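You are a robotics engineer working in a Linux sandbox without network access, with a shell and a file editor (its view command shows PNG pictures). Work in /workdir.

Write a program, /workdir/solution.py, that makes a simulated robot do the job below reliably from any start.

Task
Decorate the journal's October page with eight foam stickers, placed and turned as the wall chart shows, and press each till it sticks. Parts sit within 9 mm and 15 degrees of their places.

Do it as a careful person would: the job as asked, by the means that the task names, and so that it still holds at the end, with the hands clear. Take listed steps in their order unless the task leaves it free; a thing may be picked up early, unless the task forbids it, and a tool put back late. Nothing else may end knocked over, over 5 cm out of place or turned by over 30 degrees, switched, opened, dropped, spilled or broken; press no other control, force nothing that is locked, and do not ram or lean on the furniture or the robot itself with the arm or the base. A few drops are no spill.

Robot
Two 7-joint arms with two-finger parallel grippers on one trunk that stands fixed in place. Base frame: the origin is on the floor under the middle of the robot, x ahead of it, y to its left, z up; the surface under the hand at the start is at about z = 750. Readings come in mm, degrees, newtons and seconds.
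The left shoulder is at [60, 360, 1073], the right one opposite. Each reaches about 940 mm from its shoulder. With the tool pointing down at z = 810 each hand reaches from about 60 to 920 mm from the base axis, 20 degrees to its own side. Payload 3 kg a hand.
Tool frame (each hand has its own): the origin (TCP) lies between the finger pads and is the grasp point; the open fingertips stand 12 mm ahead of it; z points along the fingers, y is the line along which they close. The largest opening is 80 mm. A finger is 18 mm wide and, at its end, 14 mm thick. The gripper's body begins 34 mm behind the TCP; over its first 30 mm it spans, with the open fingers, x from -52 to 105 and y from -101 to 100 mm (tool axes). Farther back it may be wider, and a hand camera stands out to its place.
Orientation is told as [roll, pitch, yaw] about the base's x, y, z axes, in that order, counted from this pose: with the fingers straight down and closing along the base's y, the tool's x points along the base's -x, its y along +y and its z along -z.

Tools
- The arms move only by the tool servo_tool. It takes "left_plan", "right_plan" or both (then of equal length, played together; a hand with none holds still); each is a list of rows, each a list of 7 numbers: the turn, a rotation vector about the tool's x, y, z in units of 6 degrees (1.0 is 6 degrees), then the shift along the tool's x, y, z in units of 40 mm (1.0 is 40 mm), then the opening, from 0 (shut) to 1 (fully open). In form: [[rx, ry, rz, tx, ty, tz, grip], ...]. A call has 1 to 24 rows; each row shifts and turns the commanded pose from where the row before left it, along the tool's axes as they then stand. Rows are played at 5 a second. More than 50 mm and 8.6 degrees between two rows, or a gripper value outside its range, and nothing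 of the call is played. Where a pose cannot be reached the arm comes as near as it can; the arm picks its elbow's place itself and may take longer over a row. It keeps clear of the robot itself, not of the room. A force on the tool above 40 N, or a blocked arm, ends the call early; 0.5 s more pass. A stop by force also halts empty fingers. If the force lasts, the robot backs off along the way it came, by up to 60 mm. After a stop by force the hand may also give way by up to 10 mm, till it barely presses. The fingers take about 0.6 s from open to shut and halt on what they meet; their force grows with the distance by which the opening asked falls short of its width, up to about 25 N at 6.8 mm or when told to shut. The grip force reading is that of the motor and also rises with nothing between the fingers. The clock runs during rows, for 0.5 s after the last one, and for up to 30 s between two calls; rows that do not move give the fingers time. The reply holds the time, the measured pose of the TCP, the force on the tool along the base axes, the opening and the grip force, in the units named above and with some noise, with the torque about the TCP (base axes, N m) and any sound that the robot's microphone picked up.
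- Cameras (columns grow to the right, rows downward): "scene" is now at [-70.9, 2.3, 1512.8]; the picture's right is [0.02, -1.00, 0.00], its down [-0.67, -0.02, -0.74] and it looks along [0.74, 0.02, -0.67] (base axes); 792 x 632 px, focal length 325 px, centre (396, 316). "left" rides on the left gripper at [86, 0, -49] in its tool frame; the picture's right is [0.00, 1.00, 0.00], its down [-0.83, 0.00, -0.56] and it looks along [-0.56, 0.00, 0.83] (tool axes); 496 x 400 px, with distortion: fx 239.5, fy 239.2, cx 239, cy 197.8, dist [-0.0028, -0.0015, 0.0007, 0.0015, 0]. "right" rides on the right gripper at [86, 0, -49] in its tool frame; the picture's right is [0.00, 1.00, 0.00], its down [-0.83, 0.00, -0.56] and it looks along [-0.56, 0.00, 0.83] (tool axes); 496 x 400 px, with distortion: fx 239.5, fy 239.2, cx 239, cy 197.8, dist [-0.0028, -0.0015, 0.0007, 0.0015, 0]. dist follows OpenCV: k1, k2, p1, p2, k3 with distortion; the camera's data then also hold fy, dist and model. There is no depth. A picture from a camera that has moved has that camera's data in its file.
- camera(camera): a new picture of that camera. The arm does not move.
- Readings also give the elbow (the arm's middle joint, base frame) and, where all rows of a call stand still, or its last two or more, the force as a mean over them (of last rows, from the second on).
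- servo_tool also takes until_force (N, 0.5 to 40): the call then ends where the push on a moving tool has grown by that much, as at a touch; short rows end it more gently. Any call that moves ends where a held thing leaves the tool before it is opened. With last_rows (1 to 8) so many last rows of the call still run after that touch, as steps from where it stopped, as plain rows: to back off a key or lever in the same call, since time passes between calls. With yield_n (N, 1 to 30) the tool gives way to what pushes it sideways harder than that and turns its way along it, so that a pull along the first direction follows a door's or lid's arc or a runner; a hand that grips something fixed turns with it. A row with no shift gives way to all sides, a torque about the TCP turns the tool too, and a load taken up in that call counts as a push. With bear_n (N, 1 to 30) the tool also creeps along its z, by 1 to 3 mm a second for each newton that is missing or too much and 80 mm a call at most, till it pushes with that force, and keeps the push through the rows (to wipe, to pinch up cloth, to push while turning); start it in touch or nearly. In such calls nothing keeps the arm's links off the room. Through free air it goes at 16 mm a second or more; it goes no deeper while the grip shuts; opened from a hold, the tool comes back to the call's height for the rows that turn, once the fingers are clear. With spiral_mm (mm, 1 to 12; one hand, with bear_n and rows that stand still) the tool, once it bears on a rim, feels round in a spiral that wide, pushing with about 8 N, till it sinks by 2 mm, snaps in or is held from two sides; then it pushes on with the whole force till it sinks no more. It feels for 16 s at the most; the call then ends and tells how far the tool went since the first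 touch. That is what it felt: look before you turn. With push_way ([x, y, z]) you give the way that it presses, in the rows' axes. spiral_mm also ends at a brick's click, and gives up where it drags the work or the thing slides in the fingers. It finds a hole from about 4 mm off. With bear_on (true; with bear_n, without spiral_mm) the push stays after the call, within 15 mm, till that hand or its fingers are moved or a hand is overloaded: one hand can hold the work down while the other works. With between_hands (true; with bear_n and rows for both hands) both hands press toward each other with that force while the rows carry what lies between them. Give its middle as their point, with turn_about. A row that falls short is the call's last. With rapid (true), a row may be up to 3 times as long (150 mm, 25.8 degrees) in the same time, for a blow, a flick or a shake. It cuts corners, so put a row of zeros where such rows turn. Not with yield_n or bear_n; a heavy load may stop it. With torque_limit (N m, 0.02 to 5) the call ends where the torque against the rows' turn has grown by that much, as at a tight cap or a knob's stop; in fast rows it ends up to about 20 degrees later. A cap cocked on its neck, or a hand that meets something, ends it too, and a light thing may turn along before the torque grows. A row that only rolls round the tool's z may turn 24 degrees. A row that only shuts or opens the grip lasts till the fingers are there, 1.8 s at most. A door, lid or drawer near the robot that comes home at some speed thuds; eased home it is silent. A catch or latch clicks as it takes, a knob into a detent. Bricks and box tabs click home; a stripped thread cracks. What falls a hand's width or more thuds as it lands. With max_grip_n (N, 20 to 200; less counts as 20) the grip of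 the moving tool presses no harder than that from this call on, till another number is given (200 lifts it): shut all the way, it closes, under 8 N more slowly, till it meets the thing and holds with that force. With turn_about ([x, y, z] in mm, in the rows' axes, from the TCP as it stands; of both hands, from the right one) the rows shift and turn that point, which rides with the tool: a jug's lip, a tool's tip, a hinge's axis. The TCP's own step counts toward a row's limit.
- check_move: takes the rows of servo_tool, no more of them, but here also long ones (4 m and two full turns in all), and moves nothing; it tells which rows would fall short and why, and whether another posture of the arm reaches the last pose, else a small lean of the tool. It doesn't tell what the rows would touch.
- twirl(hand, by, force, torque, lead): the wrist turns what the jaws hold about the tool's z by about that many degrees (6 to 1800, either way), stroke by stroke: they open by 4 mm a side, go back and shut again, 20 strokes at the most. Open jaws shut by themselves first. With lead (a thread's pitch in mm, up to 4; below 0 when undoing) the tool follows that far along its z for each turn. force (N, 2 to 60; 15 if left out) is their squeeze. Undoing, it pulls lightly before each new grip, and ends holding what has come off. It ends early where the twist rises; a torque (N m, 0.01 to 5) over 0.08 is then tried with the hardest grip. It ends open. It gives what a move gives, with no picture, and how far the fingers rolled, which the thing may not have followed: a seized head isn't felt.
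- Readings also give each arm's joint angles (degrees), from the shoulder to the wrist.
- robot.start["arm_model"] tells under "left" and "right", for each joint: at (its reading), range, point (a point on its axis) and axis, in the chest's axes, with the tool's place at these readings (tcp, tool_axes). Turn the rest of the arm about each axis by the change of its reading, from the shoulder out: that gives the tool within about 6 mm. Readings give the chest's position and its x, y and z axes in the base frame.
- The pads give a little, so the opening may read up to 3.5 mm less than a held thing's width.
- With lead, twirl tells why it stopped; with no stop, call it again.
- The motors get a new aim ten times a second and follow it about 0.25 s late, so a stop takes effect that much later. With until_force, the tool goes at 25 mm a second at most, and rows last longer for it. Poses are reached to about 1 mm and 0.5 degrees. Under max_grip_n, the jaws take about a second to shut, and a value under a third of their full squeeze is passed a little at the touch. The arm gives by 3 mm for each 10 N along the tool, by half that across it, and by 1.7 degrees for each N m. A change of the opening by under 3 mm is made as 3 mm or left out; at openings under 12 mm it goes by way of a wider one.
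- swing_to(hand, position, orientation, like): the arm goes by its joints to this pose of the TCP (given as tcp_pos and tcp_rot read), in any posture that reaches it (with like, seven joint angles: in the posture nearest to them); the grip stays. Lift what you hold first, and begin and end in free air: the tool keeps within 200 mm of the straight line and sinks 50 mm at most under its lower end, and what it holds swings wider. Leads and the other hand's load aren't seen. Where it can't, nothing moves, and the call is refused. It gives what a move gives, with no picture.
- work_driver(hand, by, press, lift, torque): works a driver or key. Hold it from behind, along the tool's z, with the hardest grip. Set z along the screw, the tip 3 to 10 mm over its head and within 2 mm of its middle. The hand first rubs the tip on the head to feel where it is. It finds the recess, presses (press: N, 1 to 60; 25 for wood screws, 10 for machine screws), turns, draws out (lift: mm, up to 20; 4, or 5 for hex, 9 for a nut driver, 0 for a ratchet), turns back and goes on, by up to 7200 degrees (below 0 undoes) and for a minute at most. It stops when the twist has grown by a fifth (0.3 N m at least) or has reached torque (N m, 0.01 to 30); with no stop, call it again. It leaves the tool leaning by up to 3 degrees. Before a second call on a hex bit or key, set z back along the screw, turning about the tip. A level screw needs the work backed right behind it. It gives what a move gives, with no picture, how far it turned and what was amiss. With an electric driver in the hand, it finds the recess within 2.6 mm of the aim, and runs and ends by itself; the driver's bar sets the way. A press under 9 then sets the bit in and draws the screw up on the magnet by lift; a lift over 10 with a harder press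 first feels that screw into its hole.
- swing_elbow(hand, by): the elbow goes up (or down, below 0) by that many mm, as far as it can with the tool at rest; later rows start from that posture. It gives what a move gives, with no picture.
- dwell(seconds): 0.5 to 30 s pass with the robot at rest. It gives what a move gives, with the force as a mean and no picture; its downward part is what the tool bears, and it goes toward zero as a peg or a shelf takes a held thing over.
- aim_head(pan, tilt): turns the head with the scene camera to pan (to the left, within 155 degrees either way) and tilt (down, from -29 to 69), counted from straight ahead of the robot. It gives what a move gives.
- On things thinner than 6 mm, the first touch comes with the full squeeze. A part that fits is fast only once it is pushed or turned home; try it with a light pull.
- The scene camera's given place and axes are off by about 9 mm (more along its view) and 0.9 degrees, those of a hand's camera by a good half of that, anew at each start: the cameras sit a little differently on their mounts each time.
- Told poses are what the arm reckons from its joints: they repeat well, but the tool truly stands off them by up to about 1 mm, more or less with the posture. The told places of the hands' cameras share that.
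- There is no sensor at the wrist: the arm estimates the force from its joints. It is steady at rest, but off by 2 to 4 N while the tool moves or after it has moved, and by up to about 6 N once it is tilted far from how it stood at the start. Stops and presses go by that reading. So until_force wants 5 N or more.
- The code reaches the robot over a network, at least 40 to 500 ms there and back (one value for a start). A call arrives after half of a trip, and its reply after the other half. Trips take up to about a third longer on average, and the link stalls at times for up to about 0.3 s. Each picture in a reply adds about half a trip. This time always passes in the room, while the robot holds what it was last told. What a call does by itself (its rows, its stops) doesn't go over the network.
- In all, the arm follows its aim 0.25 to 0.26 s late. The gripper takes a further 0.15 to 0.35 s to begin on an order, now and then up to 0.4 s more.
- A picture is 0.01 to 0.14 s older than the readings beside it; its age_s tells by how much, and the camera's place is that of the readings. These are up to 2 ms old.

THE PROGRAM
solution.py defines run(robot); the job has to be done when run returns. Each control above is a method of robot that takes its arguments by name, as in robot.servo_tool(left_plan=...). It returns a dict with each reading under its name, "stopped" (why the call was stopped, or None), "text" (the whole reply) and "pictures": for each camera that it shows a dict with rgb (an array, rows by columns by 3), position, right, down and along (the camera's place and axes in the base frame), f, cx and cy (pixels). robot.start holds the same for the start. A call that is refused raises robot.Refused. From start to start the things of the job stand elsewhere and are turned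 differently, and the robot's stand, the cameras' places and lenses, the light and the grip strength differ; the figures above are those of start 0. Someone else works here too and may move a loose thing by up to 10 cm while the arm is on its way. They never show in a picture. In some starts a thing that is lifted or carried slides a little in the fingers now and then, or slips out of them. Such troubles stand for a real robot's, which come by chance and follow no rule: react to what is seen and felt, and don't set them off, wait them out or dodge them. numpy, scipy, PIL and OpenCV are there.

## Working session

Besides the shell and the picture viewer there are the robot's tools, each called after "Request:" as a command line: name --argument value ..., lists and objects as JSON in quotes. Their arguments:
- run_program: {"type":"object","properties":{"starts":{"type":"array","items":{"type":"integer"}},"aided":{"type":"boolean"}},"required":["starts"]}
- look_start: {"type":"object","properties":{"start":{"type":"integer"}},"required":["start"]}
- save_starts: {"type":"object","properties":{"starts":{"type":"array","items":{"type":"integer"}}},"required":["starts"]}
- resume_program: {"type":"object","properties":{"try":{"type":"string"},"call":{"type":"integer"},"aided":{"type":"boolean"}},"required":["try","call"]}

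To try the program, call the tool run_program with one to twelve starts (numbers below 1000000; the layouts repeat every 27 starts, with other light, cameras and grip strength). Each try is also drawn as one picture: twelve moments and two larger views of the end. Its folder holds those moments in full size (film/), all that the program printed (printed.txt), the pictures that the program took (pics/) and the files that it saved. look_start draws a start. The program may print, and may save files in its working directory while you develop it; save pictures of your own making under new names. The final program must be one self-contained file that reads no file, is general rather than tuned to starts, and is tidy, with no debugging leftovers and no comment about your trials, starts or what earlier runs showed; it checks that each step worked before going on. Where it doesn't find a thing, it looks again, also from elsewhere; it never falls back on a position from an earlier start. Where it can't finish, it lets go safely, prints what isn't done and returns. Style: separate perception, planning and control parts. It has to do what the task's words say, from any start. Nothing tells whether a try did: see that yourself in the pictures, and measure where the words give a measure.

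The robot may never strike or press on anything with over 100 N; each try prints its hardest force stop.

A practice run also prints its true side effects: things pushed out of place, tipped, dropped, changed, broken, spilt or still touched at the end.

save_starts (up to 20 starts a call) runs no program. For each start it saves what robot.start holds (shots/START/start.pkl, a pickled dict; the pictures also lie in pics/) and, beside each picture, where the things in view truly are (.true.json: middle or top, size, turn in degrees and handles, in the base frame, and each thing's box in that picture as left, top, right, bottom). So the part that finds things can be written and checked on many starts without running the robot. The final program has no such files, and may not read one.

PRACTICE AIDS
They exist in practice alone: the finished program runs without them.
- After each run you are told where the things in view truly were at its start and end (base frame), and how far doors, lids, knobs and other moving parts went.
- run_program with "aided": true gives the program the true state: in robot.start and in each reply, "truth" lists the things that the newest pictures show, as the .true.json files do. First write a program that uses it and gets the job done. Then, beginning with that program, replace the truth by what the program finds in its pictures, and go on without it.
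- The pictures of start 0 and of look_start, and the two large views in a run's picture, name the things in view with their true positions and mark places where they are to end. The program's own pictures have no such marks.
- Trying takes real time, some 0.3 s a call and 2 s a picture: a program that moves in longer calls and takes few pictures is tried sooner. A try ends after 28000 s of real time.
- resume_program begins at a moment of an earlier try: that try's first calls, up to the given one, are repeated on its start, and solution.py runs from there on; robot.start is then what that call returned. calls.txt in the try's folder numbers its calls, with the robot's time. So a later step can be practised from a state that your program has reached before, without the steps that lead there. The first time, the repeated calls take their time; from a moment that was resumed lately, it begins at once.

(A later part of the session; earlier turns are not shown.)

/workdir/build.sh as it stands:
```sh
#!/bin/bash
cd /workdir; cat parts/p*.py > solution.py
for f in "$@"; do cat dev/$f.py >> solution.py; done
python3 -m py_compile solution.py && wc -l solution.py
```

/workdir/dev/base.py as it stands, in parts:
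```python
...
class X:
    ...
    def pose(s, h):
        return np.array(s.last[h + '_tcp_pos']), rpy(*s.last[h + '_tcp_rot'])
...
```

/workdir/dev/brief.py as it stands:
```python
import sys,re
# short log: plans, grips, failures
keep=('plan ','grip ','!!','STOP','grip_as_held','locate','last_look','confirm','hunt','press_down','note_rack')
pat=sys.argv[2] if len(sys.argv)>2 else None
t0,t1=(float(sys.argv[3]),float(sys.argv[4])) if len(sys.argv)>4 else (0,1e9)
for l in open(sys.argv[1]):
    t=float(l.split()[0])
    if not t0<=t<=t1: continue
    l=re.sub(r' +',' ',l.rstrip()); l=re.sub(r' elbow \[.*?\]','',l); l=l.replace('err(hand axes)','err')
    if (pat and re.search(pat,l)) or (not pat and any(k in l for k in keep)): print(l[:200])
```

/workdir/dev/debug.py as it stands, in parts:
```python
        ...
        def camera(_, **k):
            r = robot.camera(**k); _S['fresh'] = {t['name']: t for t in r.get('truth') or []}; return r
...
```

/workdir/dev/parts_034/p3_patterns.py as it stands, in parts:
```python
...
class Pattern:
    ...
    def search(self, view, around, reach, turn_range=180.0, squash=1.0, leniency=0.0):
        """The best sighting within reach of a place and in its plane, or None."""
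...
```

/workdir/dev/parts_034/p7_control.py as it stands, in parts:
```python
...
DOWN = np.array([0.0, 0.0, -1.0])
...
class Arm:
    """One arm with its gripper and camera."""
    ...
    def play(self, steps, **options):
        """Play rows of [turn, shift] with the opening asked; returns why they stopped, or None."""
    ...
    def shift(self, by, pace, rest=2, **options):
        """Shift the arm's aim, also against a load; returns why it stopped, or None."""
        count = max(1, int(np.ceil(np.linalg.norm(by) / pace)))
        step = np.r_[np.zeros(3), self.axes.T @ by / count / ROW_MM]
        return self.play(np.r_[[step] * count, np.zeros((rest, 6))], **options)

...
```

```bash
cd /workdir && cat > dev/farpicks.py <<'E'
import sys,re,glob
name=sys.argv[1]; R=[]
for d in sorted(glob.glob('/workdir/runs/0[23]*')):
    if int(d.split('/')[-1][:3])<int(sys.argv[2]): continue
    try: L=open(d+'/log.txt').read().split('\n')
    except: continue
    for i,l in enumerate(L):
        if (m:=re.search(r'last_look (\w+) '+name+r' .*-> \((\S+) (\S+) 782.0 (\S+)\)',l)):
            g=next(re.search(r'<.*>',k)[0] for k in L[i::-1] if ' pick ' in k and '<' in k)
            out='ok'; gr=''; t0=float(l.split()[0]); tg=t0
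            for k in L[i+1:i+25]:
                if ' locate' in k or ' hunt' in k: break
                if (q:=re.search(r'grip \S+ \S+ -> (\w+).*open (\S+) asked (\S+) sq (\S+)',k)): gr='o%s a%s sq%s'%q.groups()[1:]; tg=float(k.split()[0])
                if '!!' in k: out='%s +%.0fs'%('purpose' if 'purpose' in k else 'NOHOLD' if 'get hold' in k else 'SLIP' if 'slipped' in k or 'left the' in k else k[-30:],float(k.split()[0])-tg); break
            R.append((g,d[-13:].replace('_start',':'),m[1][0],m[2],m[3],gr,out))
for r in sorted(R,key=lambda r:(r[0].split()[2:5],r[1])): print(*r)
E
python3 dev/farpicks.py "ice cream" 25 | cut -c1-130
```

```text
<x6.3 y0.6 yaw168 t32 d0.0 o41.3 w41.3 c4.4> 028:1094 l 853.6 14.9 o32.8 a33.6 sq0.0 NOHOLD +0s
<x1.0 y0.2 yaw180 t25 d0.0 o42.5 w40.2 c3.3> s/025:10 l 831.6 10.7 o36.4 a35.7 sq1.9 ok
<x1.6 y0.1 yaw180 t32 d0.0 o42.2 w40.4 c4.1> 028:1094 l 853.6 14.9 o32.6 a32.7 sq0.1 NOHOLD +0s
<x1.6 y0.2 yaw180 t32 d0.0 o42.4 w40.6 c4.0> 033:3011 l 853.1 15.7 o32.8 a32.9 sq0.1 NOHOLD +0s
<x0.1 y0.2 yaw180 t32 d0.0 o41.7 w39.8 c4.1> s/025:14 l 853.8 15.3 o35.7 a35.3 sq2.9 ok
<x1.6 y0.2 yaw180 t32 d0.0 o42.0 w40.2 c3.9> s/027:14 l 853.9 15.3 o32.1 a32.5 sq0.2 NOHOLD +0s
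<x13.1 y0.2 yaw192 t32 d5.0 o46.7 w42.8 c6.5> 029:1117 l 830.9 12.8 o37.8 a36.8 sq4.3 purpose +7s
<x13.1 y0.3 yaw192 t32 d5.0 o46.6 w42.7 c6.0> 035:4006 l 831.6 10.8 o37.1 a36.7 sq4.7 ok
<x9.7 y-0.4 yaw192 t40 d2.5 o46.8 w43.0 c7.4> 029:1121 l 854.2 16.8 o38.2 a37.0 sq2.7 purpose +8s
<x9.7 y-0.5 yaw192 t40 d2.5 o46.8 w42.8 c9.1> 029:1148 l 853.5 15.5 o35.7 a36.8 sq5.2 purpose +7s
<x9.7 y-0.3 yaw192 t40 d2.5 o46.6 w43.0 c9.0> 033:3011 l 854.0 15.9 o38.2 a37.0 sq3.8 SLIP +3s
<x9.7 y-0.4 yaw192 t40 d2.5 o46.6 w43.1 c7.5> 035:4010 l 854.5 16.5 o37.2 a37.1 sq4.3 ok
<x12.2 y0.1 yaw192 t40 d5.0 o46.9 w42.8 c9.0> 030:2012 l 853.5 15.3 o36.4 a36.8 sq4.0 ok
<x0.9 y-2.7 yaw54 t-20 d0.0 o47.6 w47.1 c4.0> ns/025:9 r 833.5 -53.5 o41.2 a39.4 sq0.0 NOHOLD +0s
<x-2.5 y-11.4 yaw60 t-14 d7.5 o52.5 w49.5 c0.4> 029:1119 r 819.4 -28.3 o44.2 a43.5 sq2.4 purpose +6s
<x-2.7 y-11.3 yaw60 t-14 d7.5 o52.4 w49.4 c1.3> 030:2014 r 823.9 -41.2 o44.3 a43.4 sq2.3 ok
<x-3.6 y-8.8 yaw60 t-20 d5.0 o48.4 w45.4 c1.9> 028:1020 r 824.3 -5.2 o40.5 a39.4 sq6.6 SLIP +4s
<x-3.5 y-8.8 yaw60 t-20 d5.0 o48.8 w45.8 c1.9> 028:1023 r 882.6 -178.4 o41.2 a39.8 sq5.3 ok
<x-3.5 y-8.9 yaw60 t-20 d5.0 o48.1 w45.1 c1.8> 028:1089 r 835.5 -53.5 o40.5 a39.1 sq5.7 ok
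<x-0.5 y-3.6 yaw60 t-20 d5.0 o48.4 w45.3 c1.8> s/025:21 r 824.9 -3.1 o40.6 a39.3 sq4.5 ok
<x-2.0 y-6.2 yaw60 t-20 d5.0 o48.4 w45.3 c1.8> s/025:21 r 822.9 -0.8 o40.3 a39.3 sq5.3 ok
<x-2.0 y-6.2 yaw60 t-20 d5.0 o48.4 w45.3 c1.8> s/025:21 r 822.3 1.3 o40.6 a39.3 sq4.9 ok
<x-2.0 y-6.3 yaw60 t-20 d5.0 o48.1 w45.0 c1.8> s/025:24 r 878.3 -175.5 o40.3 a39.0 sq6.0 ok
<x-3.5 y-8.9 yaw60 t-20 d5.0 o48.1 w45.1 c1.8> s/027:21 r 825.5 -4.8 o41.0 a39.1 sq4.9 ok
<x-3.5 y-8.9 yaw60 t-20 d5.0 o48.1 w45.1 c1.8> s/027:24 r 881.7 -179.1 o40.7 a39.1 sq5.9 ok
<x-2.8 y-12.2 yaw60 t-20 d7.5 o53.2 w50.2 c2.0> 029:1110 r 882.7 -168.2 o44.4 a44.2 sq2.4 purpose +7s
<x-2.9 y-12.1 yaw60 t-20 d7.5 o52.6 w49.6 c1.6> 029:1116 r 835.1 -55.4 o44.1 a43.6 sq2.7 purpose +8s
<x-3.5 y-11.8 yaw60 t-20 d7.5 o51.2 w48.2 c1.8> 029:1128 r 826.2 -6.7 o42.1 a42.2 sq4.2 purpose +6s
<x-2.8 y-12.1 yaw60 t-20 d7.5 o52.5 w49.5 c2.1> 029:1131 r 882.5 -179.5 o44.1 a43.5 sq3.4 purpose +6s
<x-2.8 y-12.1 yaw60 t-20 d7.5 o52.8 w49.8 c1.6> 030:2013 r 854.9 -68.9 o43.9 a43.8 sq2.6 ok
<x-3.2 y-11.9 yaw60 t-20 d7.5 o51.5 w48.5 c1.8> 030:2019 r 824.3 -6.5 o43.1 a42.5 sq4.0 ok
<x-2.8 y-12.2 yaw60 t-20 d7.5 o52.5 w49.5 c1.6> 030:2022 r 881.1 -178.6 o44.2 a43.5 sq3.4 ok
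<x-3.3 y-11.9 yaw60 t-20 d7.5 o52.2 w49.2 c2.1> 030:2023 r 837.0 -69.2 o43.8 a43.2 sq4.2 ok
<x-2.9 y-12.1 yaw60 t-20 d7.5 o52.8 w49.8 c2.1> 031:2026 r 854.7 -76.2 o43.7 a43.8 sq3.0 purpose +12s
<x-3.0 y-12.0 yaw60 t-20 d7.5 o52.4 w49.4 c1.6> 031:2032 r 859.4 -119.1 o44.2 a43.4 sq2.7 purpose +8s
<x-3.4 y-11.8 yaw60 t-20 d7.5 o51.4 w48.4 c1.9> 033:3000 r 881.2 -167.4 o43.0 a42.4 sq2.9 ok
<x-2.9 y-12.1 yaw60 t-20 d7.5 o52.4 w49.4 c2.5> 034:3000 r 880.4 -167.2 o43.4 a43.4 sq3.1 purpose +6s
<x-2.8 y-12.1 yaw60 t-20 d7.5 o52.6 w49.6 c1.6> 035:4002 r 852.6 -64.5 o44.5 a43.6 sq8.4 SLIP +2s
<x-2.9 y-12.1 yaw60 t-20 d7.5 o52.5 w49.5 c1.7> 035:4003 r 860.6 -120.0 o43.9 a43.5 sq3.1 ok
<x-3.1 y-12.0 yaw60 t-20 d7.5 o52.3 w49.3 c1.9> 035:4005 r 833.8 -56.1 o43.7 a43.3 sq3.2 ok
<x-3.2 y-11.9 yaw60 t-20 d7.5 o52.5 w49.6 c2.3> 035:4011 r 856.4 -66.9 o43.7 a43.6 sq2.6 ok
<x-2.6 y-7.1 yaw60 t-20 d7.5 o48.3 w45.3 c1.3> s/025:21 r 826.1 -4.9 o40.5 a39.3 sq5.3 ok
<x-4.1 y-9.7 yaw60 t-20 d7.5 o48.3 w45.3 c1.3> s/025:21 r 824.0 -1.6 o41.0 a39.3 sq5.1 ok
<x-2.0 y-6.1 yaw60 t-25 d5.0 o48.4 w45.3 c2.9> 028:1019 r 852.4 -61.5 o40.3 a39.3 sq5.4 ok
<x0.5 y-4.0 yaw60 t-25 d5.0 o50.0 w46.8 c2.4> ns/025:3 r 884.0 -167.0 o41.9 a40.8 sq4.1 ok
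<x2.0 y-1.4 yaw60 t-25 d5.0 o50.0 w46.8 c2.4> ns/025:3 r 882.9 -166.7 o41.1 a40.8 sq4.5 ok
<x-1.0 y-6.6 yaw60 t-25 d5.0 o50.0 w46.8 c2.4> ns/025:3 r 883.6 -166.7 o42.1 a40.8 sq3.6 ok
<x0.5 y-4.0 yaw60 t-25 d5.0 o50.0 w46.8 c2.4> ns/025:3 r 882.9 -166.7 o41.1 a40.8 sq4.9 ok
<x0.5 y-4.0 yaw60 t-25 d5.0 o50.0 w46.8 c2.4> ns/025:3 r 882.5 -166.2 o41.3 a40.8 sq4.3 ok
<x-1.3 y-4.8 yaw60 t-25 d5.0 o48.9 w45.7 c2.8> ns/025:6 r 853.1 -64.2 o40.9 a39.7 sq6.4 ok
<x0.2 y-2.2 yaw60 t-25 d5.0 o48.9 w45.7 c2.8> ns/025:6 r 852.3 -63.1 o40.6 a39.7 sq6.7 ok
<x-2.8 y-7.4 yaw60 t-25 d5.0 o48.9 w45.7 c2.8> ns/025:6 r 851.0 -61.9 o40.9 a39.7 sq6.0 ok
<x-1.3 y-4.8 yaw60 t-25 d5.0 o48.9 w45.7 c2.8> ns/025:6 r 850.0 -60.4 o41.2 a39.7 sq5.2 ok
<x-1.3 y-4.8 yaw60 t-25 d5.0 o48.9 w45.7 c2.8> ns/025:6 r 849.7 -60.3 o40.6 a39.7 sq6.7 ok
<x-1.9 y-6.1 yaw60 t-25 d5.0 o48.2 w45.0 c2.9> s/025:24 r 881.6 -179.0 o40.5 a39.0 sq5.8 ok
<x-0.4 y-3.5 yaw60 t-25 d5.0 o48.2 w45.0 c2.9> s/025:24 r 880.7 -178.5 o39.9 a39.0 sq5.9 ok
<x-3.4 y-8.7 yaw60 t-25 d5.0 o48.2 w45.0 c2.9> s/025:24 r 879.6 -177.4 o40.7 a39.0 sq5.7 ok
<x-1.9 y-6.1 yaw60 t-25 d5.0 o48.2 w45.0 c2.9> s/025:24 r 879.1 -176.7 o40.1 a39.0 sq6.9 ok
<x-2.8 y-11.5 yaw60 t-25 d7.5 o52.5 w49.4 c3.7> 030:2018 r 853.8 -60.2 o43.5 a43.4 sq2.9 ok
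<x-2.2 y-10.7 yaw66 t-14 d5.0 o53.4 w50.4 c1.8> 029:1123 r 825.6 -40.6 o44.9 a44.4 sq2.5 purpose +8s
<x-1.9 y-4.5 yaw66 t-20 d5.0 o48.9 w45.5 c2.3> 028:1024 r 836.5 -69.3 o40.9 a39.5 sq6.3 ok
<x-2.7 y-11.8 yaw66 t-20 d7.5 o53.2 w50.0 c2.4> 029:1107 r 850.0 -94.0 o44.8 a44.0 sq2.6 purpose +7s
<x-3.7 y-8.5 yaw66 t-25 d5.0 o48.6 w45.6 c3.5> 028:1017 r 866.6 -80.3 o41.0 a39.6 sq5.7 ok
<x-2.6 y-11.3 yaw66 t-25 d7.5 o52.9 w49.9 c3.6> 029:1125 r 868.4 -78.1 o44.9 a43.9 sq2.6 purpose +7s
<x-2.5 y-11.3 yaw66 t-25 d7.5 o53.3 w50.3 c3.8> 030:2016 r 866.9 -79.6 o45.1 a44.3 sq2.5 ok
<x-2.5 y-11.3 yaw66 t-25 d7.5 o52.9 w49.9 c3.3> 031:2031 r 854.2 -61.5 o44.8 a43.9 sq2.5 purpose +13s
<x-4.3 y-9.9 yaw72 t-14 d5.0 o48.6 w45.5 c1.4> 028:1025 r 836.7 -80.3 o35.5 a36.3 sq0.1 NOHOLD +0s
<x-3.6 y-6.2 yaw90 t-14 d5.0 o49.0 w45.9 c0.0> 028:1018 r 837.5 -145.1 o40.9 a39.9 sq4.1 ok
<x-3.6 y-4.7 yaw90 t-14 d5.0 o48.0 w45.0 c-0.2> 028:1021 r 836.1 -119.4 o39.7 a39.0 sq6.1 ok
<x-3.8 y-4.7 yaw90 t-14 d5.0 o48.5 w45.5 c-0.1> 028:1022 r 822.4 -105.1 o40.8 a39.5 sq5.3 SLIP +13s
<x-3.6 y-5.9 yaw90 t-20 d7.5 o48.0 w45.0 c0.7> 028:1026 r 852.1 -95.0 o40.5 a39.0 sq4.6 ok
<x-3.7 y-5.9 yaw90 t-20 d7.5 o49.0 w45.9 c0.9> ns/025:0 r 851.3 -94.7 o41.0 a39.9 sq5.3 ok
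<x-3.7 y-2.9 yaw90 t-20 d7.5 o49.0 w45.9 c0.9> ns/025:0 r 850.3 -93.4 o41.2 a39.9 sq3.5 ok
<x-3.7 y-8.9 yaw90 t-20 d7.5 o49.0 w45.9 c0.9> ns/025:0 r 849.1 -92.2 o41.0 a39.9 sq4.8 ok
<x-3.7 y-5.9 yaw90 t-20 d7.5 o49.0 w45.9 c0.9> ns/025:0 r 848.7 -91.3 o41.4 a39.9 sq4.3 ok
<x-3.7 y-5.9 yaw90 t-20 d7.5 o49.0 w45.9 c0.9> ns/025:0 r 848.1 -90.5 o41.2 a39.9 sq4.1 ok
<x-2.8 y-2.0 yaw96 t-14 d5.0 o50.2 w47.1 c-0.2> 030:2017 r 838.1 -146.7 o40.0 a41.1 sq4.4 ok
<x-3.0 y-3.5 yaw96 t-14 d5.0 o50.3 w47.2 c-0.3> 030:2020 r 836.0 -118.9 o42.1 a41.2 sq3.5 SLIP +5s
<x-2.9 y-3.5 yaw96 t-14 d5.0 o50.4 w47.4 c-0.2> 030:2021 r 820.9 -105.6 o41.3 a41.4 sq3.3 ok
<x-2.6 y-3.5 yaw96 t-14 d5.0 o50.3 w47.3 c-0.3> 031:2033 r 815.9 -54.9 o41.9 a41.3 sq3.4 purpose +8s
<x-2.7 y-3.5 yaw96 t-14 d5.0 o49.8 w46.8 c-0.3> 033:3010 r 819.1 -86.3 o42.0 a40.8 sq3.8 ok
<x-3.0 y-2.0 yaw96 t-14 d5.0 o50.7 w47.6 c-0.2> 034:2017 r 839.2 -147.3 o41.5 a41.6 sq3.9 purpose +7s
<x-2.8 y-3.5 yaw96 t-14 d5.0 o50.5 w47.5 c-0.2> 035:4000 r 830.5 -134.6 o42.2 a41.5 sq3.0 ok
<x-2.9 y-2.0 yaw96 t-14 d5.0 o50.7 w47.6 c-0.2> 035:4007 r 832.7 -137.8 o41.9 a41.6 sq2.1 ok
<x-2.9 y-3.5 yaw96 t-14 d5.0 o50.3 w47.3 c-0.2> 035:4009 r 820.4 -87.2 o42.2 a41.3 sq2.7 ok
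<x-2.7 y-4.7 yaw96 t-20 d7.5 o49.9 w46.8 c0.5> 035:4004 r 816.2 -55.5 o41.7 a40.8 sq3.9 ok
<x-2.6 y-4.7 yaw96 t-20 d7.5 o50.0 w46.9 c0.6> 035:4008 r 819.5 -30.0 o41.9 a40.9 sq2.6 ok
<x-2.7 y-4.2 yaw96 t-25 d7.5 o49.9 w46.9 c1.5> 034:2014 r 824.5 -41.3 o39.9 a40.9 sq4.7 purpose +7s
<x-2.8 y-1.7 yaw96 t-8 d5.0 o50.2 w47.1 c-0.8> 029:1112 r 820.6 -168.0 o42.1 a41.1 sq3.3 purpose +7s
<x-2.8 y-3.2 yaw96 t-8 d5.0 o50.0 w46.9 c-0.8> 030:2015 r 827.4 -181.4 o41.4 a40.9 sq3.5 ok
<x-2.7 y-3.2 yaw96 t-8 d5.0 o50.1 w47.1 c-0.7> 031:2030 r 820.7 -169.6 o41.9 a41.1 sq3.6 purpose +9s
<x-2.9 y-0.3 yaw96 t0 d5.0 o50.1 w47.0 c-1.1> 035:4001 r 820.0 -169.8 o41.3 a41.0 sq3.2 ok
```

```bash
cd /workdir && cat > dev/slipwhere.py <<'E'
import sys,re,glob
R=[]; n=0
for d in sorted(glob.glob('/workdir/runs/0[23]*')):
    if int(d.split('/')[-1][:3])<26: continue
    try: L=open(d+'/log.txt').read().split('\n')
    except: continue
    tg=None
    for i,l in enumerate(L):
        if m:=re.search(r' pick (left|right) ([a-z ]+) <(.*)>',l): name=m[2]; g=' '.join(m[3].split()[2:5])
        if m:=re.search(r'grip \S+ \S+ -> True \w+ pose \[([^\]]*)\].*sq (\S+)',l): tg=float(l.split()[0]); p=[round(float(v)) for v in m[1].split()[:3]]; sq=m[2]; n+=1
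        if '!! transfer' in l and ('slipped' in l or 'left the tool' in l) and tg:
            f=next((re.search(r'-> \((\S+) (\S+) (\S+) \S+( lean)?',k) for k in L[i:i+60] if ' locate '+name in k),None)
            R.append((round(float(l.split()[0])-tg,1),d[-13:].replace('_start',':'),name[:6],g,p,'sq'+sq,'->',f and [round(float(v)) for v in f.groups()[:3]],f and f[4] or ''))
print(n,'grips')
for r in sorted(R,key=lambda r:r[0]): print(*r)
E
python3 dev/slipwhere.py
```

```text
919 grips
0.9 031:2033 cheese yaw312 t-8 d0.0 [742, -48, 794] sq5.3 -> [743, -55, 782] 
0.9 035:4000 donut yaw300 t0 d0.0 [695, -88, 792] sq8.6 -> [699, -93, 782] 
1.6 028:1023 donut yaw282 t0 d0.0 [597, 97, 770] sq2.0 -> [598, 98, 761] 
1.6 029:1148 cupcak yaw216 t8 d0.0 [764, -27, 774] sq2.1 -> [762, -26, 762] 
1.6 031:2030 ice cr yaw120 t0 d0.0 [641, -189, 762] sq5.0 -> [639, -184, 754] 
1.7 034:2017 ice cr yaw282 t0 d0.0 [574, 128, 770] sq2.0 -> [573, 132, 761] 
1.8 035:4000 cupcak yaw108 t0 d2.5 [704, -201, 787] sq10.1 -> [703, -201, 782] 
1.9 033:3011 macaro yaw0 t-8 d0.0 [542, 294, 774] sq1.8 -> [542, 294, 761] 
1.9 033:3011 cheese yaw300 t-8 d0.0 [782, 17, 794] sq1.3 -> [787, 8, 782] 
1.9 034:3011 donut yaw6 t0 d0.0 [489, 269, 763] sq5.5 -> [491, 270, 761] 
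2.0 035:4000 chocol yaw72 t8 d5.0 [764, -204, 786] sq1.8 -> [764, -199, 782] 
2.1 035:4000 donut yaw294 t0 d0.0 [698, -94, 792] sq2.3 -> [727, -81, 764] 
2.1 035:4002 ice cr yaw60 t-20 d7.5 [850, -76, 785] sq8.4 -> [874, -59, 768]  lean
2.2 028:1022 donut yaw294 t0 d0.0 [682, 215, 770] sq2.6 -> [682, 214, 761] 
2.3 034:3011 chocol yaw72 t-8 d5.0 [783, -50, 788] sq1.7 -> [782, -46, 782] 
2.4 034:3011 donut yaw18 t14 d0.0 [484, 271, 765] sq3.9 -> [488, 273, 758]  lean
2.5 035:4000 cupcak yaw108 t0 d2.5 [703, -201, 788] sq3.0 -> [703, -201, 782] 
2.7 028:1024 cheese yaw300 t14 d0.0 [531, 227, 773] sq2.9 -> [525, 233, 761] 
2.9 029:1110 cheese yaw132 t0 d0.0 [811, -166, 790] sq6.0 -> [813, -169, 782] 
2.9 033:3011 ice lo yaw294 t-25 d0.0 [539, 312, 772] sq5.2 -> [541, 309, 761] 
3.0 029:1148 cupcak yaw186 t25 d0.0 [755, -24, 779] sq1.1 -> [762, -24, 762] 
3.0 034:2017 cheese yaw180 t0 d0.0 [800, -140, 771] sq1.9 -> [800, -140, 764] 
3.1 033:3011 ice cr yaw192 t40 d2.5 [864, 14, 792] sq3.8 -> [854, 16, 782] 
3.3 028:1020 donut yaw294 t0 d0.0 [541, 262, 770] sq3.6 -> [580, 260, 761] 
3.5 033:3011 macaro yaw0 t-8 d0.0 [540, 293, 774] sq1.0 -> [542, 294, 761] 
3.6 029:1131 ice cr yaw276 t0 d0.0 [583, 103, 771] sq2.5 -> [662, 91, 761] 
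3.8 035:4005 macaro yaw54 t-20 d7.5 [811, -9, 784] sq4.9 -> [776, -23, 764] 
3.9 028:1089 donut yaw294 t-8 d0.0 [686, 226, 771] sq2.7 -> [632, 215, 761] 
4.2 028:1020 ice cr yaw60 t-20 d5.0 [819, -14, 788] sq6.6 -> None 
4.4 034:2017 donut yaw114 t0 d0.0 [725, -60, 791] sq2.9 -> [644, -64, 754] 
4.9 030:2020 ice cr yaw96 t-14 d5.0 [833, -122, 788] sq3.5 -> [626, -118, 754] 
5.5 035:4005 ice lo yaw300 t-25 d0.0 [546, 205, 772] sq5.2 -> [588, 214, 761] 
5.8 029:1131 ice lo yaw216 t8 d0.0 [595, 110, 770] sq4.6 -> [586, 105, 761] 
6.4 035:4007 strawb yaw84 t-8 d5.0 [704, -115, 787] sq3.5 -> [484, 46, 751] 
6.5 029:1119 macaro yaw72 t-20 d7.5 [813, -25, 786] sq4.5 -> [454, 136, 754] 
6.8 029:1121 ice cr yaw276 t0 d0.0 [527, 301, 770] sq3.5 -> [670, 361, 761] 
6.8 030:2023 macaro yaw0 t-20 d0.0 [828, -15, 793] sq3.7 -> [516, -25, 754] 
7.0 034:3011 donut yaw6 t0 d0.0 [489, 268, 763] sq9.9 -> [492, 270, 759]  lean
9.4 031:2028 chocol yaw342 t0 d0.0 [783, -202, 772] sq3.3 -> [578, 110, 761] 
10.6 033:3011 strawb yaw264 t0 d5.0 [722, 8, 786] sq4.5 -> [530, 17, 754] 
10.7 s/027:10 strawb yaw12 t-14 d0.0 [417, 212, 763] sq2.5 -> [326, 129, 754] 
10.8 031:2027 strawb yaw96 t8 d0.0 [522, 77, 775] sq2.4 -> [605, 166, 761] 
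11.5 031:2027 donut yaw294 t0 d0.0 [448, -62, 762] sq2.7 -> [680, 142, 761] 
11.9 030:2017 macaro yaw78 t-20 d5.0 [847, -96, 786] sq4.2 -> [591, -111, 754] 
12.5 028:1026 cheese yaw132 t0 d0.0 [780, -82, 790] sq1.2 -> [528, 231, 761] 
12.8 028:1022 ice cr yaw90 t-14 d5.0 [818, -108, 788] sq5.3 -> [541, 191, 761] 
13.4 030:2019 cheese yaw312 t0 d0.0 [753, -7, 792] sq1.1 -> [525, 281, 761] 
14.0 028:1023 donut yaw102 t0 d5.0 [747, -130, 786] sq6.2 -> [601, 99, 761] 
```

```bash
cd /workdir && cat > dev/sqstat.py <<'E'
import sys,re,glob
from collections import defaultdict
R=defaultdict(lambda:[0,0,0]); H=[]
for d in sorted(glob.glob('/workdir/runs/0[23]*')):
    if int(d.split('/')[-1][:3])<28: continue
    try: L=open(d+'/log.txt').read().split('\n')
    except: continue
    cur=None
    for i,l in enumerate(L):
        if m:=re.search(r' pick (left|right) ([a-z ]+) <(.*)>',l): name=m[2]; deep='d0.0' not in m[3]; g=' '.join(m[3].split()[2:5]); cur=None
        if m:=re.search(r'grip (\S+) \S+ -> True .*open (\S+) asked (\S+) sq (\S+)',l):
            tg=float(l.split()[0]); sq=float(m[4]); cur=R[deep,min(int(sq//1.5)*1.5,9)]; cur[0]+=1
            if sq>7: H.append([d[-13:].replace('_start',':'),name[:6],g,'w',m[1],'o',m[2],'a',m[3],'sq',sq,'ok']); h=H[-1]
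            else: h=[0]
        if cur and '!! transfer' in l and ('slipped' in l or 'left the tool' in l):
            cur[1 if float(l.split()[0])-tg<3.2 else 2]+=1; h[-1]='LOST %.1f'%(float(l.split()[0])-tg); cur=None
for k in sorted(R): print(k,R[k])
for h in H: print(*h)
E
python3 dev/sqstat.py
```

```text
(False, 0.0) [5, 2, 3]
(False, 1.5) [128, 8, 5]
(False, 3.0) [186, 1, 4]
(False, 4.5) [107, 4, 2]
(False, 6.0) [21, 1, 0]
(False, 7.5) [3, 1, 0]
(False, 9.0) [1, 0, 1]
(True, 1.5) [30, 2, 0]
(True, 3.0) [133, 2, 3]
(True, 4.5) [140, 0, 4]
(True, 6.0) [56, 0, 2]
(True, 7.5) [12, 1, 0]
(True, 9.0) [11, 1, 0]
028:1017 macaro yaw180 t25 d2.5 w 21.91 o 18.4 a 15.9 sq 8.5 ok
028:1020 chocol yaw72 t0 d5.0 w 24.51 o 20.2 a 18.5 sq 7.3 ok
028:1023 macaro yaw0 t-20 d2.5 w 22.63 o 18.8 a 16.6 sq 8.2 ok
028:1024 chocol yaw72 t0 d5.0 w 24.37 o 19.9 a 18.4 sq 7.1 ok
028:1026 macaro yaw180 t25 d2.5 w 22.12 o 18.1 a 16.1 sq 9.6 ok
028:1094 macaro yaw180 t20 d2.5 w 22.43 o 18.4 a 16.4 sq 8.2 ok
029:1107 macaro yaw180 t25 d2.5 w 22.43 o 17.6 a 16.4 sq 8.0 ok
029:1116 chocol yaw72 t0 d5.0 w 24.56 o 20.0 a 18.6 sq 7.1 ok
029:1117 cheese yaw228 t14 d5.0 w 34.14 o 29.1 a 28.1 sq 8.2 ok
029:1119 macaro yaw0 t-20 d2.5 w 22.52 o 18.1 a 16.5 sq 8.7 ok
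029:1123 macaro yaw0 t-20 d2.5 w 22.53 o 18.7 a 16.5 sq 8.1 ok
029:1148 macaro yaw180 t20 d2.5 w 22.53 o 17.8 a 16.5 sq 10.8 ok
030:2013 macaro yaw0 t-20 d2.5 w 22.46 o 18.0 a 16.5 sq 8.8 ok
030:2014 macaro yaw180 t20 d2.5 w 22.51 o 18.9 a 16.5 sq 8.1 ok
030:2015 chocol yaw72 t0 d5.0 w 24.79 o 19.6 a 18.8 sq 7.3 ok
030:2022 macaro yaw0 t-20 d2.5 w 22.51 o 18.2 a 16.5 sq 11.1 ok
030:2022 chocol yaw72 t0 d5.0 w 24.76 o 20.2 a 18.8 sq 7.3 ok
031:2026 macaro yaw180 t25 d2.5 w 22.50 o 18.1 a 16.5 sq 10.6 ok
031:2027 strawb yaw210 t0 d0.0 w 24.92 o 18.8 a 17.2 sq 7.3 ok
031:2031 macaro yaw0 t-20 d2.5 w 22.53 o 18.5 a 16.5 sq 9.4 ok
031:2033 macaro yaw0 t14 d0.0 w 23.60 o 19.8 a 19.1 sq 8.0 ok
033:3000 macaro yaw180 t32 d2.5 w 22.48 o 18.0 a 16.5 sq 8.9 ok
033:3011 macaro yaw180 t20 d2.5 w 22.62 o 18.5 a 16.6 sq 9.8 ok
034:2017 cheese yaw132 t0 d0.0 w 21.20 o 16.5 a 16.7 sq 8.7 ok
034:3000 macaro yaw180 t32 d2.5 w 22.43 o 17.6 a 16.4 sq 9.2 ok
034:3011 donut yaw6 t0 d0.0 w 32.71 o 29.0 a 28.2 sq 9.9 LOST 7.0
035:4000 donut yaw300 t0 d0.0 w 29.49 o 22.0 a 21.8 sq 8.6 LOST 0.9
035:4000 cupcak yaw108 t0 d2.5 w 31.44 o 26.4 a 25.4 sq 10.1 LOST 1.8
035:4002 ice cr yaw60 t-20 d7.5 w 49.57 o 44.5 a 43.6 sq 8.4 LOST 2.1
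035:4002 ice lo yaw60 t-8 d5.0 w 32.38 o 28.1 a 26.4 sq 9.0 ok
035:4002 macaro yaw0 t-25 d2.5 w 22.26 o 17.9 a 16.3 sq 8.7 ok
035:4003 macaro yaw180 t20 d2.5 w 22.58 o 18.1 a 16.6 sq 10.6 ok
035:4010 macaro yaw180 t20 d2.5 w 22.57 o 18.1 a 16.6 sq 11.8 ok
```

```bash
cd /workdir && awk '$2>78 && $2<94' runs/035_start4002/calls.txt; head -3 runs/035_start4002/calls.txt; python3 dev/brief.py runs/035_start4002/log.txt "." 79 93 | cut -c1-220; python3 dev/brief.py runs/035_start4000/log.txt "pick |last_look|STOP|grip |feel|!!" 180 250 | cut -c1-200;  grep -n "cupcake" runs/035_start4000/log.txt | grep " pick" | head
```

```text
47 80.0 s servo_tool
48 80.1 s camera
49 82.2 s servo_tool
50 85.5 s servo_tool
51 87.0 s servo_tool
52 89.5 s servo_tool
53 91.6 s servo_tool
54 93.8 s servo_tool
1 2.8 s servo_tool
2 5.8 s servo_tool
3 9.1 s servo_tool
 80.0 c48 last_look right ice cream [7.00 12.00] -> (852.6 -64.5 782.0 -2.4) TRUE (853.7 -63.7 782.0 -3.0) tilt 0 err [-1.2 0.5] 1
 85.5 c50 feel_down [849.3 -76.5 785.9 57.6 -20. ] 11.00 -> False right pose [849.9 -75.9 784.7 57.6 -20.2] F [ 0.9 -1.1 -2.3] open 61.6 asked 61.6 sq 0.0 z1072
 87.0 c51 STOP stopped in row 3 (right hand): the held thing left the tool; the comma right pose [850.1 -76.1 785.1 57.6 -20.2] F [ 0.9 -1. -2.8] open 38.6 asked 43.6 sq 10.8 z1072
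 89.5 c52 grip 49.57 6.00 -> True right pose [850.1 -76.1 785.1 57.6 -20.2] F [ 1. -1.2 -3.2] open 44.5 asked 43.6 sq 8.4 z1072
 91.6 c53 lay right ice cream <x-2.8 y-12.1 yaw60 t-20 d7.5 o52.6 w49.6 c1.6> (-72.0 -28.0 4.0 0.0)
 91.6 c53 !! lay Failure it slipped out of the fingers
 91.6 c53 !! transfer Failure it slipped out of the fingers
 91.6 c53 let_go
 187.5 c100 last_look left donut [7.00 12.00] -> (694.8 -88.3 782.0 4.8) TRUE (694.4 -88.8 782.0 4.0) tilt 0 err [-0.2 0.6] 1
 192.1 c102 feel_down [694.6 -88.5 791.4 -55.2 0. ] 11.00 -> False left pose [695.1 -88.2 791.3 -55.1 0.2] F [ 0.4 -0.8 1.4] open 38.8 asked 38.5 sq 0.0 z1121
 193.9 c103 STOP stopped in row 5 (left hand): the held thing left the tool; the comman left pose [695.1 -88.2 791.5 -55.1 0.1] F [ 0.3 -0.5 1.3] open 20.1 asked 25.0 sq 14.5 z1121
 197.8 c105 STOP stopped in row 3 (left hand): the held thing left the tool; the comman left pose [695. -88.3 791.8 -55.1 0.1] F [0.5 0.1 1.6] open 18.6 asked 21.8 sq 21.3 z1121
 200.3 c106 grip 29.49 4.50 -> True left pose [695.2 -88.3 791.8 -55.1 0.1] F [1. 0.2 1.2] open 22.0 asked 21.8 sq 8.6 z1121
 201.2 c107 STOP stopped in row 3 (left hand): the held thing left the tool; the comman left pose [695.1 -88.6 800.8 -55.1 0.1] F [ 1.4 -0.8 -1. ] open 21.4 asked 21.8 sq 0.0 z1127
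 201.2 c107 !! transfer Failure the left arm was stopped: stopped in row 3 (left hand): the held thing left the tool; the commanded pose is now the measured one
 223.2 c121 pick left donut <x-0.4 y-0.2 yaw294 t0 d0.0 o29.1 w29.1 c1.0>
 232.3 c124 last_look left donut [7.00 12.00] -> (698.7 -93.2 782.0 12.9) TRUE (698.4 -93.9 782.0 13.0) tilt 0 err [-0.4 0.6] -0
 237.0 c126 feel_down [698.3 -93.5 791.4 -53.1 0. ] 11.00 -> False left pose [698.5 -94. 792.2 -53. -0.3] F [ 0.4 -0.5 0.9] open 38.1 asked 38.1 sq 0.0 z1116
 238.4 c127 STOP stopped in row 2 (left hand): the held thing left the tool; the comman left pose [698.6 -93.9 792.5 -53. -0.3] F [ 0.4 -0.6 0.9] open 19.8 asked 24.6 sq 15.5 z1116
 241.1 c128 grip 29.14 4.50 -> True left pose [698.5 -93.9 792.3 -53. -0.3] F [ 0.6 -0.6 0.5] open 25.4 asked 24.6 sq 2.3 z1116
 243.2 c129 !! lay Failure it slipped out of the fingers
 243.2 c129 !! transfer Failure it slipped out of the fingers
208: 801.8 c392       pick right cupcake <x0.7 y0.2 yaw108 t0 d2.5 o34.4 w31.4 c-0.4>
224: 840.1 c415       pick right cupcake <x0.7 y0.2 yaw108 t0 d2.5 o34.4 w31.4 c0.2>
241: 878.3 c439       pick right cupcake <x0.7 y0.2 yaw108 t0 d2.5 o34.4 w31.4 c0.8>
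```

```bash
cd /workdir && cat > dev/e20.py <<'E'

def run(robot):
    arm = Arm(robot, 'right'); arm.asked_opening = 43.6
    def show(tag):
        r = robot.camera(camera='right'); t = [t for t in r.get('truth') or [] if t['name'] == 'foam ice cream sticker']
        print(tag, arm.pose.round(1), arm.opening, arm.squeeze, [(k['centre'], k['yaw'], k['tilt']) for k in t])
    show('start')
    for i in range(4):
        s = arm.play(np.zeros((2, 6))); print(arm.opening, arm.squeeze, s and s[:50])
    show('rest')
    for i in range(8):
        s = arm.shift(-DOWN * 2.5, 2.5); show('up')
E
./build.sh e20
```

```text
2257 solution.py
```

Request:
resume_program --try "035_start4002" --call 52 --aided true

```text
start 4002: the program ran to its end; ended at 106 s after 22 calls; force stops 0; side effects: foam icecream is still touched; picture: runs/036_start4002/film.png
truly, at the start (base frame, mm): foam ice cream sticker middle [851.0, -66.0, 780.0], turned -83.0 degrees; foam donut sticker middle [716.0, -27.0, 780.0], turned -83.0 degrees; foam ice lolly sticker middle [776.0, -20.0, 780.0], turned -83.0 degrees; foam macaron sticker middle [843.0, -11.0, 780.0], turned -83.0 degrees; foam cupcake sticker middle [731.0, -138.0, 780.0], turned -83.0 degrees; foam cheesecake sticker middle [783.0, -75.0, 780.0], turned -83.0 degrees; foam chocolate cake sticker middle [790.0, -131.0, 780.0], turned -83.0 degrees; foam strawberry sticker middle [723.0, -83.0, 780.0], turned -83.0 degrees; grey fineliner cap middle [704.0, 147.0, 879.0], turned 170.0 degrees; pink highlighter cap middle [675.0, 135.0, 866.0], turned 77.0 degrees; magenta gel pen cap middle [658.0, 103.0, 885.0], turned 67.0 degrees; thermal printer design dial middle [629.0, -252.0, 807.0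], turned to -0.0 degrees (shut -45.0, open 45.0); black fineliner cap middle [669.0, 79.0, 879.0], turned 64.0 degrees; mint highlighter cap middle [728.0, 125.0, 866.0], turned 119.0 degrees; print key middle [627.0, -280.0, 802.0], slid to -0.0 (shut 0.0, open 2.0); thermal printer power switch middle [625.0, -299.0, 805.0], slid to 0.0 (shut 0.0, open 10.0)
truly, at the end (base frame, mm): foam ice cream sticker middle [853.0, -66.0, 799.0], turned -84.0 degrees; foam donut sticker middle [716.0, -27.0, 780.0], turned -83.0 degrees; foam ice lolly sticker middle [776.0, -20.0, 780.0], turned -83.0 degrees; foam macaron sticker middle [843.0, -11.0, 780.0], turned -83.0 degrees; foam cupcake sticker middle [731.0, -138.0, 780.0], turned -83.0 degrees; foam cheesecake sticker middle [783.0, -75.0, 780.0], turned -83.0 degrees; foam chocolate cake sticker middle [790.0, -131.0, 780.0], turned -83.0 degrees; foam strawberry sticker middle [724.0, -83.0, 780.0], turned -83.0 degrees; foam tart sticker middle [858.0, -122.0, 780.0], turned -83.0 degrees; sticker rack middle [787.0, -75.0, 764.0], turned -83.0 degrees; sticky notes middle [970.0, 40.0, 755.0], turned -78.0 degrees; pink brush pen middle [858.0, -293.0, 758.0], turned -8.0 degrees; lilac highlighter cap middle [724.0, 85.0, 866.0], turned 78.0 degrees; lilac highlighter middle [718.0, 89.0, 818.0], turned 78.0 degrees; orange brush pen middle [872.0, -300.0, 758.0], turned 174.0 degrees; blue fineliner middle [694.0, 77.0, 824.0], turned 82.0 degrees
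truly, parts that move: thermal printer design dial turns from -45 (shut) to 45 (open) degrees: -0 at the start, -0 to -0 on the way, -0 at the end; print key slides from 0 (shut) to 2 (open) mm: -0 at the start, -0 to -0 on the way, -0 at the end; thermal printer power switch slides from 0 (shut) to 10 (open) mm: 0 at the start, 0 to 0 on the way, 0 at the end; sticker sheet fold turns from 0 (shut) to 70 (open) degrees: 0 at the start, 0 to 0 on the way, 0 at the end; sticker pack end flap turns from 0 (shut) to 178 (open) degrees: -0 at the start, -0 to -0 on the way, -0 at the end; sticker sheet fold turns from 0 (shut) to 70 (open) degrees: 0 at the start, 0 to 0 on the way, 0 at the end; sticker sheet fold turns from 0 (shut) to 70 (open) degrees: -0 at the start, -0 to -0 on the way, -0 at the end
start [849.4 -76.5 785.9  57.6 -20.2] 44.5 8.0 [([852.0, -67.0, 780.0], -83.0, 0)]
44.5 3.5 None
38.6 10.7 stopped in row 2 (right hand): the held thing left
44.5 2.5 None
44.1 2.2 None
rest [849.4 -76.6 786.   57.6 -20.2] 44.1 2.2 [([852.0, -66.0, 780.0], -84.0, 0)]
up [849.1 -76.4 788.2  57.6 -20.2] 44.5 2.5 [([852.0, -66.0, 782.0], -84.0, 0)]
up [849.4 -76.5 790.6  57.6 -20.2] 44.1 2.8 [([852.0, -66.0, 785.0], -84.0, 0)]
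up [849.5 -76.3 793.1  57.6 -20.2] 44.1 2.3 [([853.0, -66.0, 787.0], -84.0, 0)]
up [849.6 -75.9 795.6  57.6 -20.2] 44.1 2.4 [([853.0, -66.0, 790.0], -84.0, 0)]
up [849.4 -75.8 797.9  57.6 -20.2] 44.5 2.6 [([853.0, -66.0, 792.0], -84.0, 0)]
up [849.6 -75.8 800.5  57.6 -20.2] 44.1 2.3 [([853.0, -66.0, 795.0], -84.0, 0)]
up [849.7 -75.8 803.3  57.6 -20.2] 44.1 2.4 [([853.0, -66.0, 797.0], -84.0, 0)]
up [849.7 -75.9 805.2  57.6 -20.2] 44.1 2.5 [([853.0, -66.0, 799.0], -84.0, 0)]
```

```bash
cd /workdir && cat > dev/e20.py <<'E'

def run(robot):
    print(robot.start['t'], robot.start['right_grip_width'], robot.start['right_grasp_force'])
    for i in range(40):
        r = robot.dwell(seconds=0.5) if i > 24 else robot.camera(camera='right')
        t = [t for t in r.get('truth') or [] if t['name'] == 'foam ice cream sticker']
        print(r.get('t'), r.get('right_grip_width'), r.get('right_grasp_force'), [(k['centre'], k['yaw'], k['tilt']) for k in t])
E
./build.sh e20
```

```text
2252 solution.py
```

Request:
resume_program --try "035_start4002" --call 52 --aided true

```text
start 4002: the program ran to its end; ended at 111 s after 40 calls; force stops 0; side effects: foam icecream is still touched; picture: runs/037_start4002/film.png
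truly, at the start (base frame, mm): foam ice cream sticker middle [851.0, -66.0, 780.0], turned -83.0 degrees; foam donut sticker middle [716.0, -27.0, 780.0], turned -83.0 degrees; foam ice lolly sticker middle [776.0, -20.0, 780.0], turned -83.0 degrees; foam macaron sticker middle [843.0, -11.0, 780.0], turned -83.0 degrees; foam cupcake sticker middle [731.0, -138.0, 780.0], turned -83.0 degrees; foam cheesecake sticker middle [783.0, -75.0, 780.0], turned -83.0 degrees; foam chocolate cake sticker middle [790.0, -131.0, 780.0], turned -83.0 degrees; foam strawberry sticker middle [723.0, -83.0, 780.0], turned -83.0 degrees; grey fineliner cap middle [704.0, 147.0, 879.0], turned 170.0 degrees; pink highlighter cap middle [675.0, 135.0, 866.0], turned 77.0 degrees; magenta gel pen cap middle [658.0, 103.0, 885.0], turned 67.0 degrees; thermal printer design dial middle [629.0, -252.0, 807.0], turned to -0.0 degrees (shut -45.0, open 45.0); black fineliner cap middle [669.0, 79.0, 879.0], turned 64.0 degrees; mint highlighter cap middle [728.0, 125.0, 866.0], turned 119.0 degrees; print key middle [627.0, -280.0, 802.0], slid to -0.0 (shut 0.0, open 2.0); thermal printer power switch middle [625.0, -299.0, 805.0], slid to 0.0 (shut 0.0, open 10.0)
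truly, at the end (base frame, mm): foam ice cream sticker middle [852.0, -66.0, 780.0], turned -84.0 degrees; foam donut sticker middle [716.0, -27.0, 780.0], turned -83.0 degrees; foam ice lolly sticker middle [776.0, -20.0, 780.0], turned -83.0 degrees; foam macaron sticker middle [843.0, -11.0, 780.0], turned -83.0 degrees; foam cupcake sticker middle [731.0, -138.0, 780.0], turned -83.0 degrees; foam cheesecake sticker middle [783.0, -75.0, 780.0], turned -83.0 degrees; foam chocolate cake sticker middle [790.0, -131.0, 780.0], turned -83.0 degrees; foam strawberry sticker middle [724.0, -83.0, 780.0], turned -83.0 degrees; foam tart sticker middle [858.0, -122.0, 780.0], turned -83.0 degrees; sticker rack middle [787.0, -75.0, 764.0], turned -83.0 degrees; sticky notes middle [970.0, 40.0, 755.0], turned -78.0 degrees; pink brush pen middle [858.0, -293.0, 758.0], turned -8.0 degrees; lilac highlighter middle [718.0, 89.0, 818.0], turned 78.0 degrees; orange brush pen middle [872.0, -300.0, 758.0], turned 174.0 degrees; lilac highlighter cap middle [724.0, 85.0, 866.0], turned 78.0 degrees; blue fineliner middle [694.0, 77.0, 824.0], turned 82.0 degrees
truly, parts that move: thermal printer design dial turns from -45 (shut) to 45 (open) degrees: -0 at the start, -0 to -0 on the way, -0 at the end; print key slides from 0 (shut) to 2 (open) mm: -0 at the start, -0 to -0 on the way, -0 at the end; thermal printer power switch slides from 0 (shut) to 10 (open) mm: 0 at the start, 0 to 0 on the way, 0 at the end
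89.5 44.5 8.0
None None None [([852.0, -67.0, 780.0], -83.0, 0)]
None None None [([852.0, -67.0, 780.0], -83.0, 0)]
None None None [([852.0, -67.0, 780.0], -83.0, 0)]
None None None [([852.0, -66.0, 780.0], -83.0, 1)]
None None None [([852.0, -66.0, 780.0], -83.0, 0)]
None None None [([852.0, -66.0, 780.0], -83.0, 0)]
None None None [([852.0, -66.0, 780.0], -83.0, 0)]
None None None [([852.0, -66.0, 780.0], -83.0, 0)]
None None None [([852.0, -66.0, 780.0], -83.0, 0)]
None None None [([852.0, -66.0, 780.0], -83.0, 0)]
None None None [([852.0, -66.0, 780.0], -83.0, 0)]
None None None [([852.0, -66.0, 780.0], -83.0, 0)]
None None None [([852.0, -66.0, 780.0], -83.0, 0)]
None None None [([852.0, -66.0, 780.0], -83.0, 0)]
None None None [([852.0, -66.0, 780.0], -84.0, 0)]
None None None [([852.0, -66.0, 780.0], -84.0, 0)]
None None None [([852.0, -66.0, 780.0], -84.0, 0)]
None None None [([852.0, -66.0, 780.0], -84.0, 0)]
None None None [([852.0, -66.0, 780.0], -84.0, 0)]
None None None [([852.0, -66.0, 780.0], -84.0, 0)]
None None None [([852.0, -66.0, 780.0], -84.0, 0)]
None None None [([852.0, -66.0, 780.0], -84.0, 0)]
None None None [([852.0, -66.0, 780.0], -84.0, 0)]
None None None [([852.0, -66.0, 780.0], -84.0, 0)]
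None None None [([852.0, -66.0, 780.0], -84.0, 0)]
95.2 44.1 2.6 [([852.0, -66.0, 780.0], -84.0, 0)]
96.3 44.1 2.5 [([852.0, -66.0, 780.0], -84.0, 0)]
97.4 44.5 2.4 [([852.0, -66.0, 780.0], -84.0, 0)]
98.5 44.1 2.3 [([852.0, -66.0, 780.0], -84.0, 0)]
99.6 44.1 2.3 [([852.0, -66.0, 780.0], -84.0, 0)]
100.8 44.1 2.3 [([852.0, -66.0, 780.0], -84.0, 0)]
101.9 44.1 2.1 [([852.0, -66.0, 780.0], -84.0, 0)]
103.0 44.5 2.6 [([852.0, -66.0, 780.0], -84.0, 0)]
104.1 44.1 2.5 [([852.0, -66.0, 780.0], -84.0, 0)]
105.2 44.5 2.2 [([852.0, -66.0, 780.0], -84.0, 0)]
106.3 44.1 2.0 [([852.0, -66.0, 780.0], -84.0, 0)]
107.4 44.1 2.1 [([852.0, -66.0, 780.0], -84.0, 0)]
108.5 44.1 2.1 [([852.0, -66.0, 780.0], -84.0, 0)]
109.7 44.1 2.1 [([852.0, -66.0, 780.0], -84.0, 0)]
110.8 44.1 2.5 [([852.0, -66.0, 780.0], -84.0, 0)]
```

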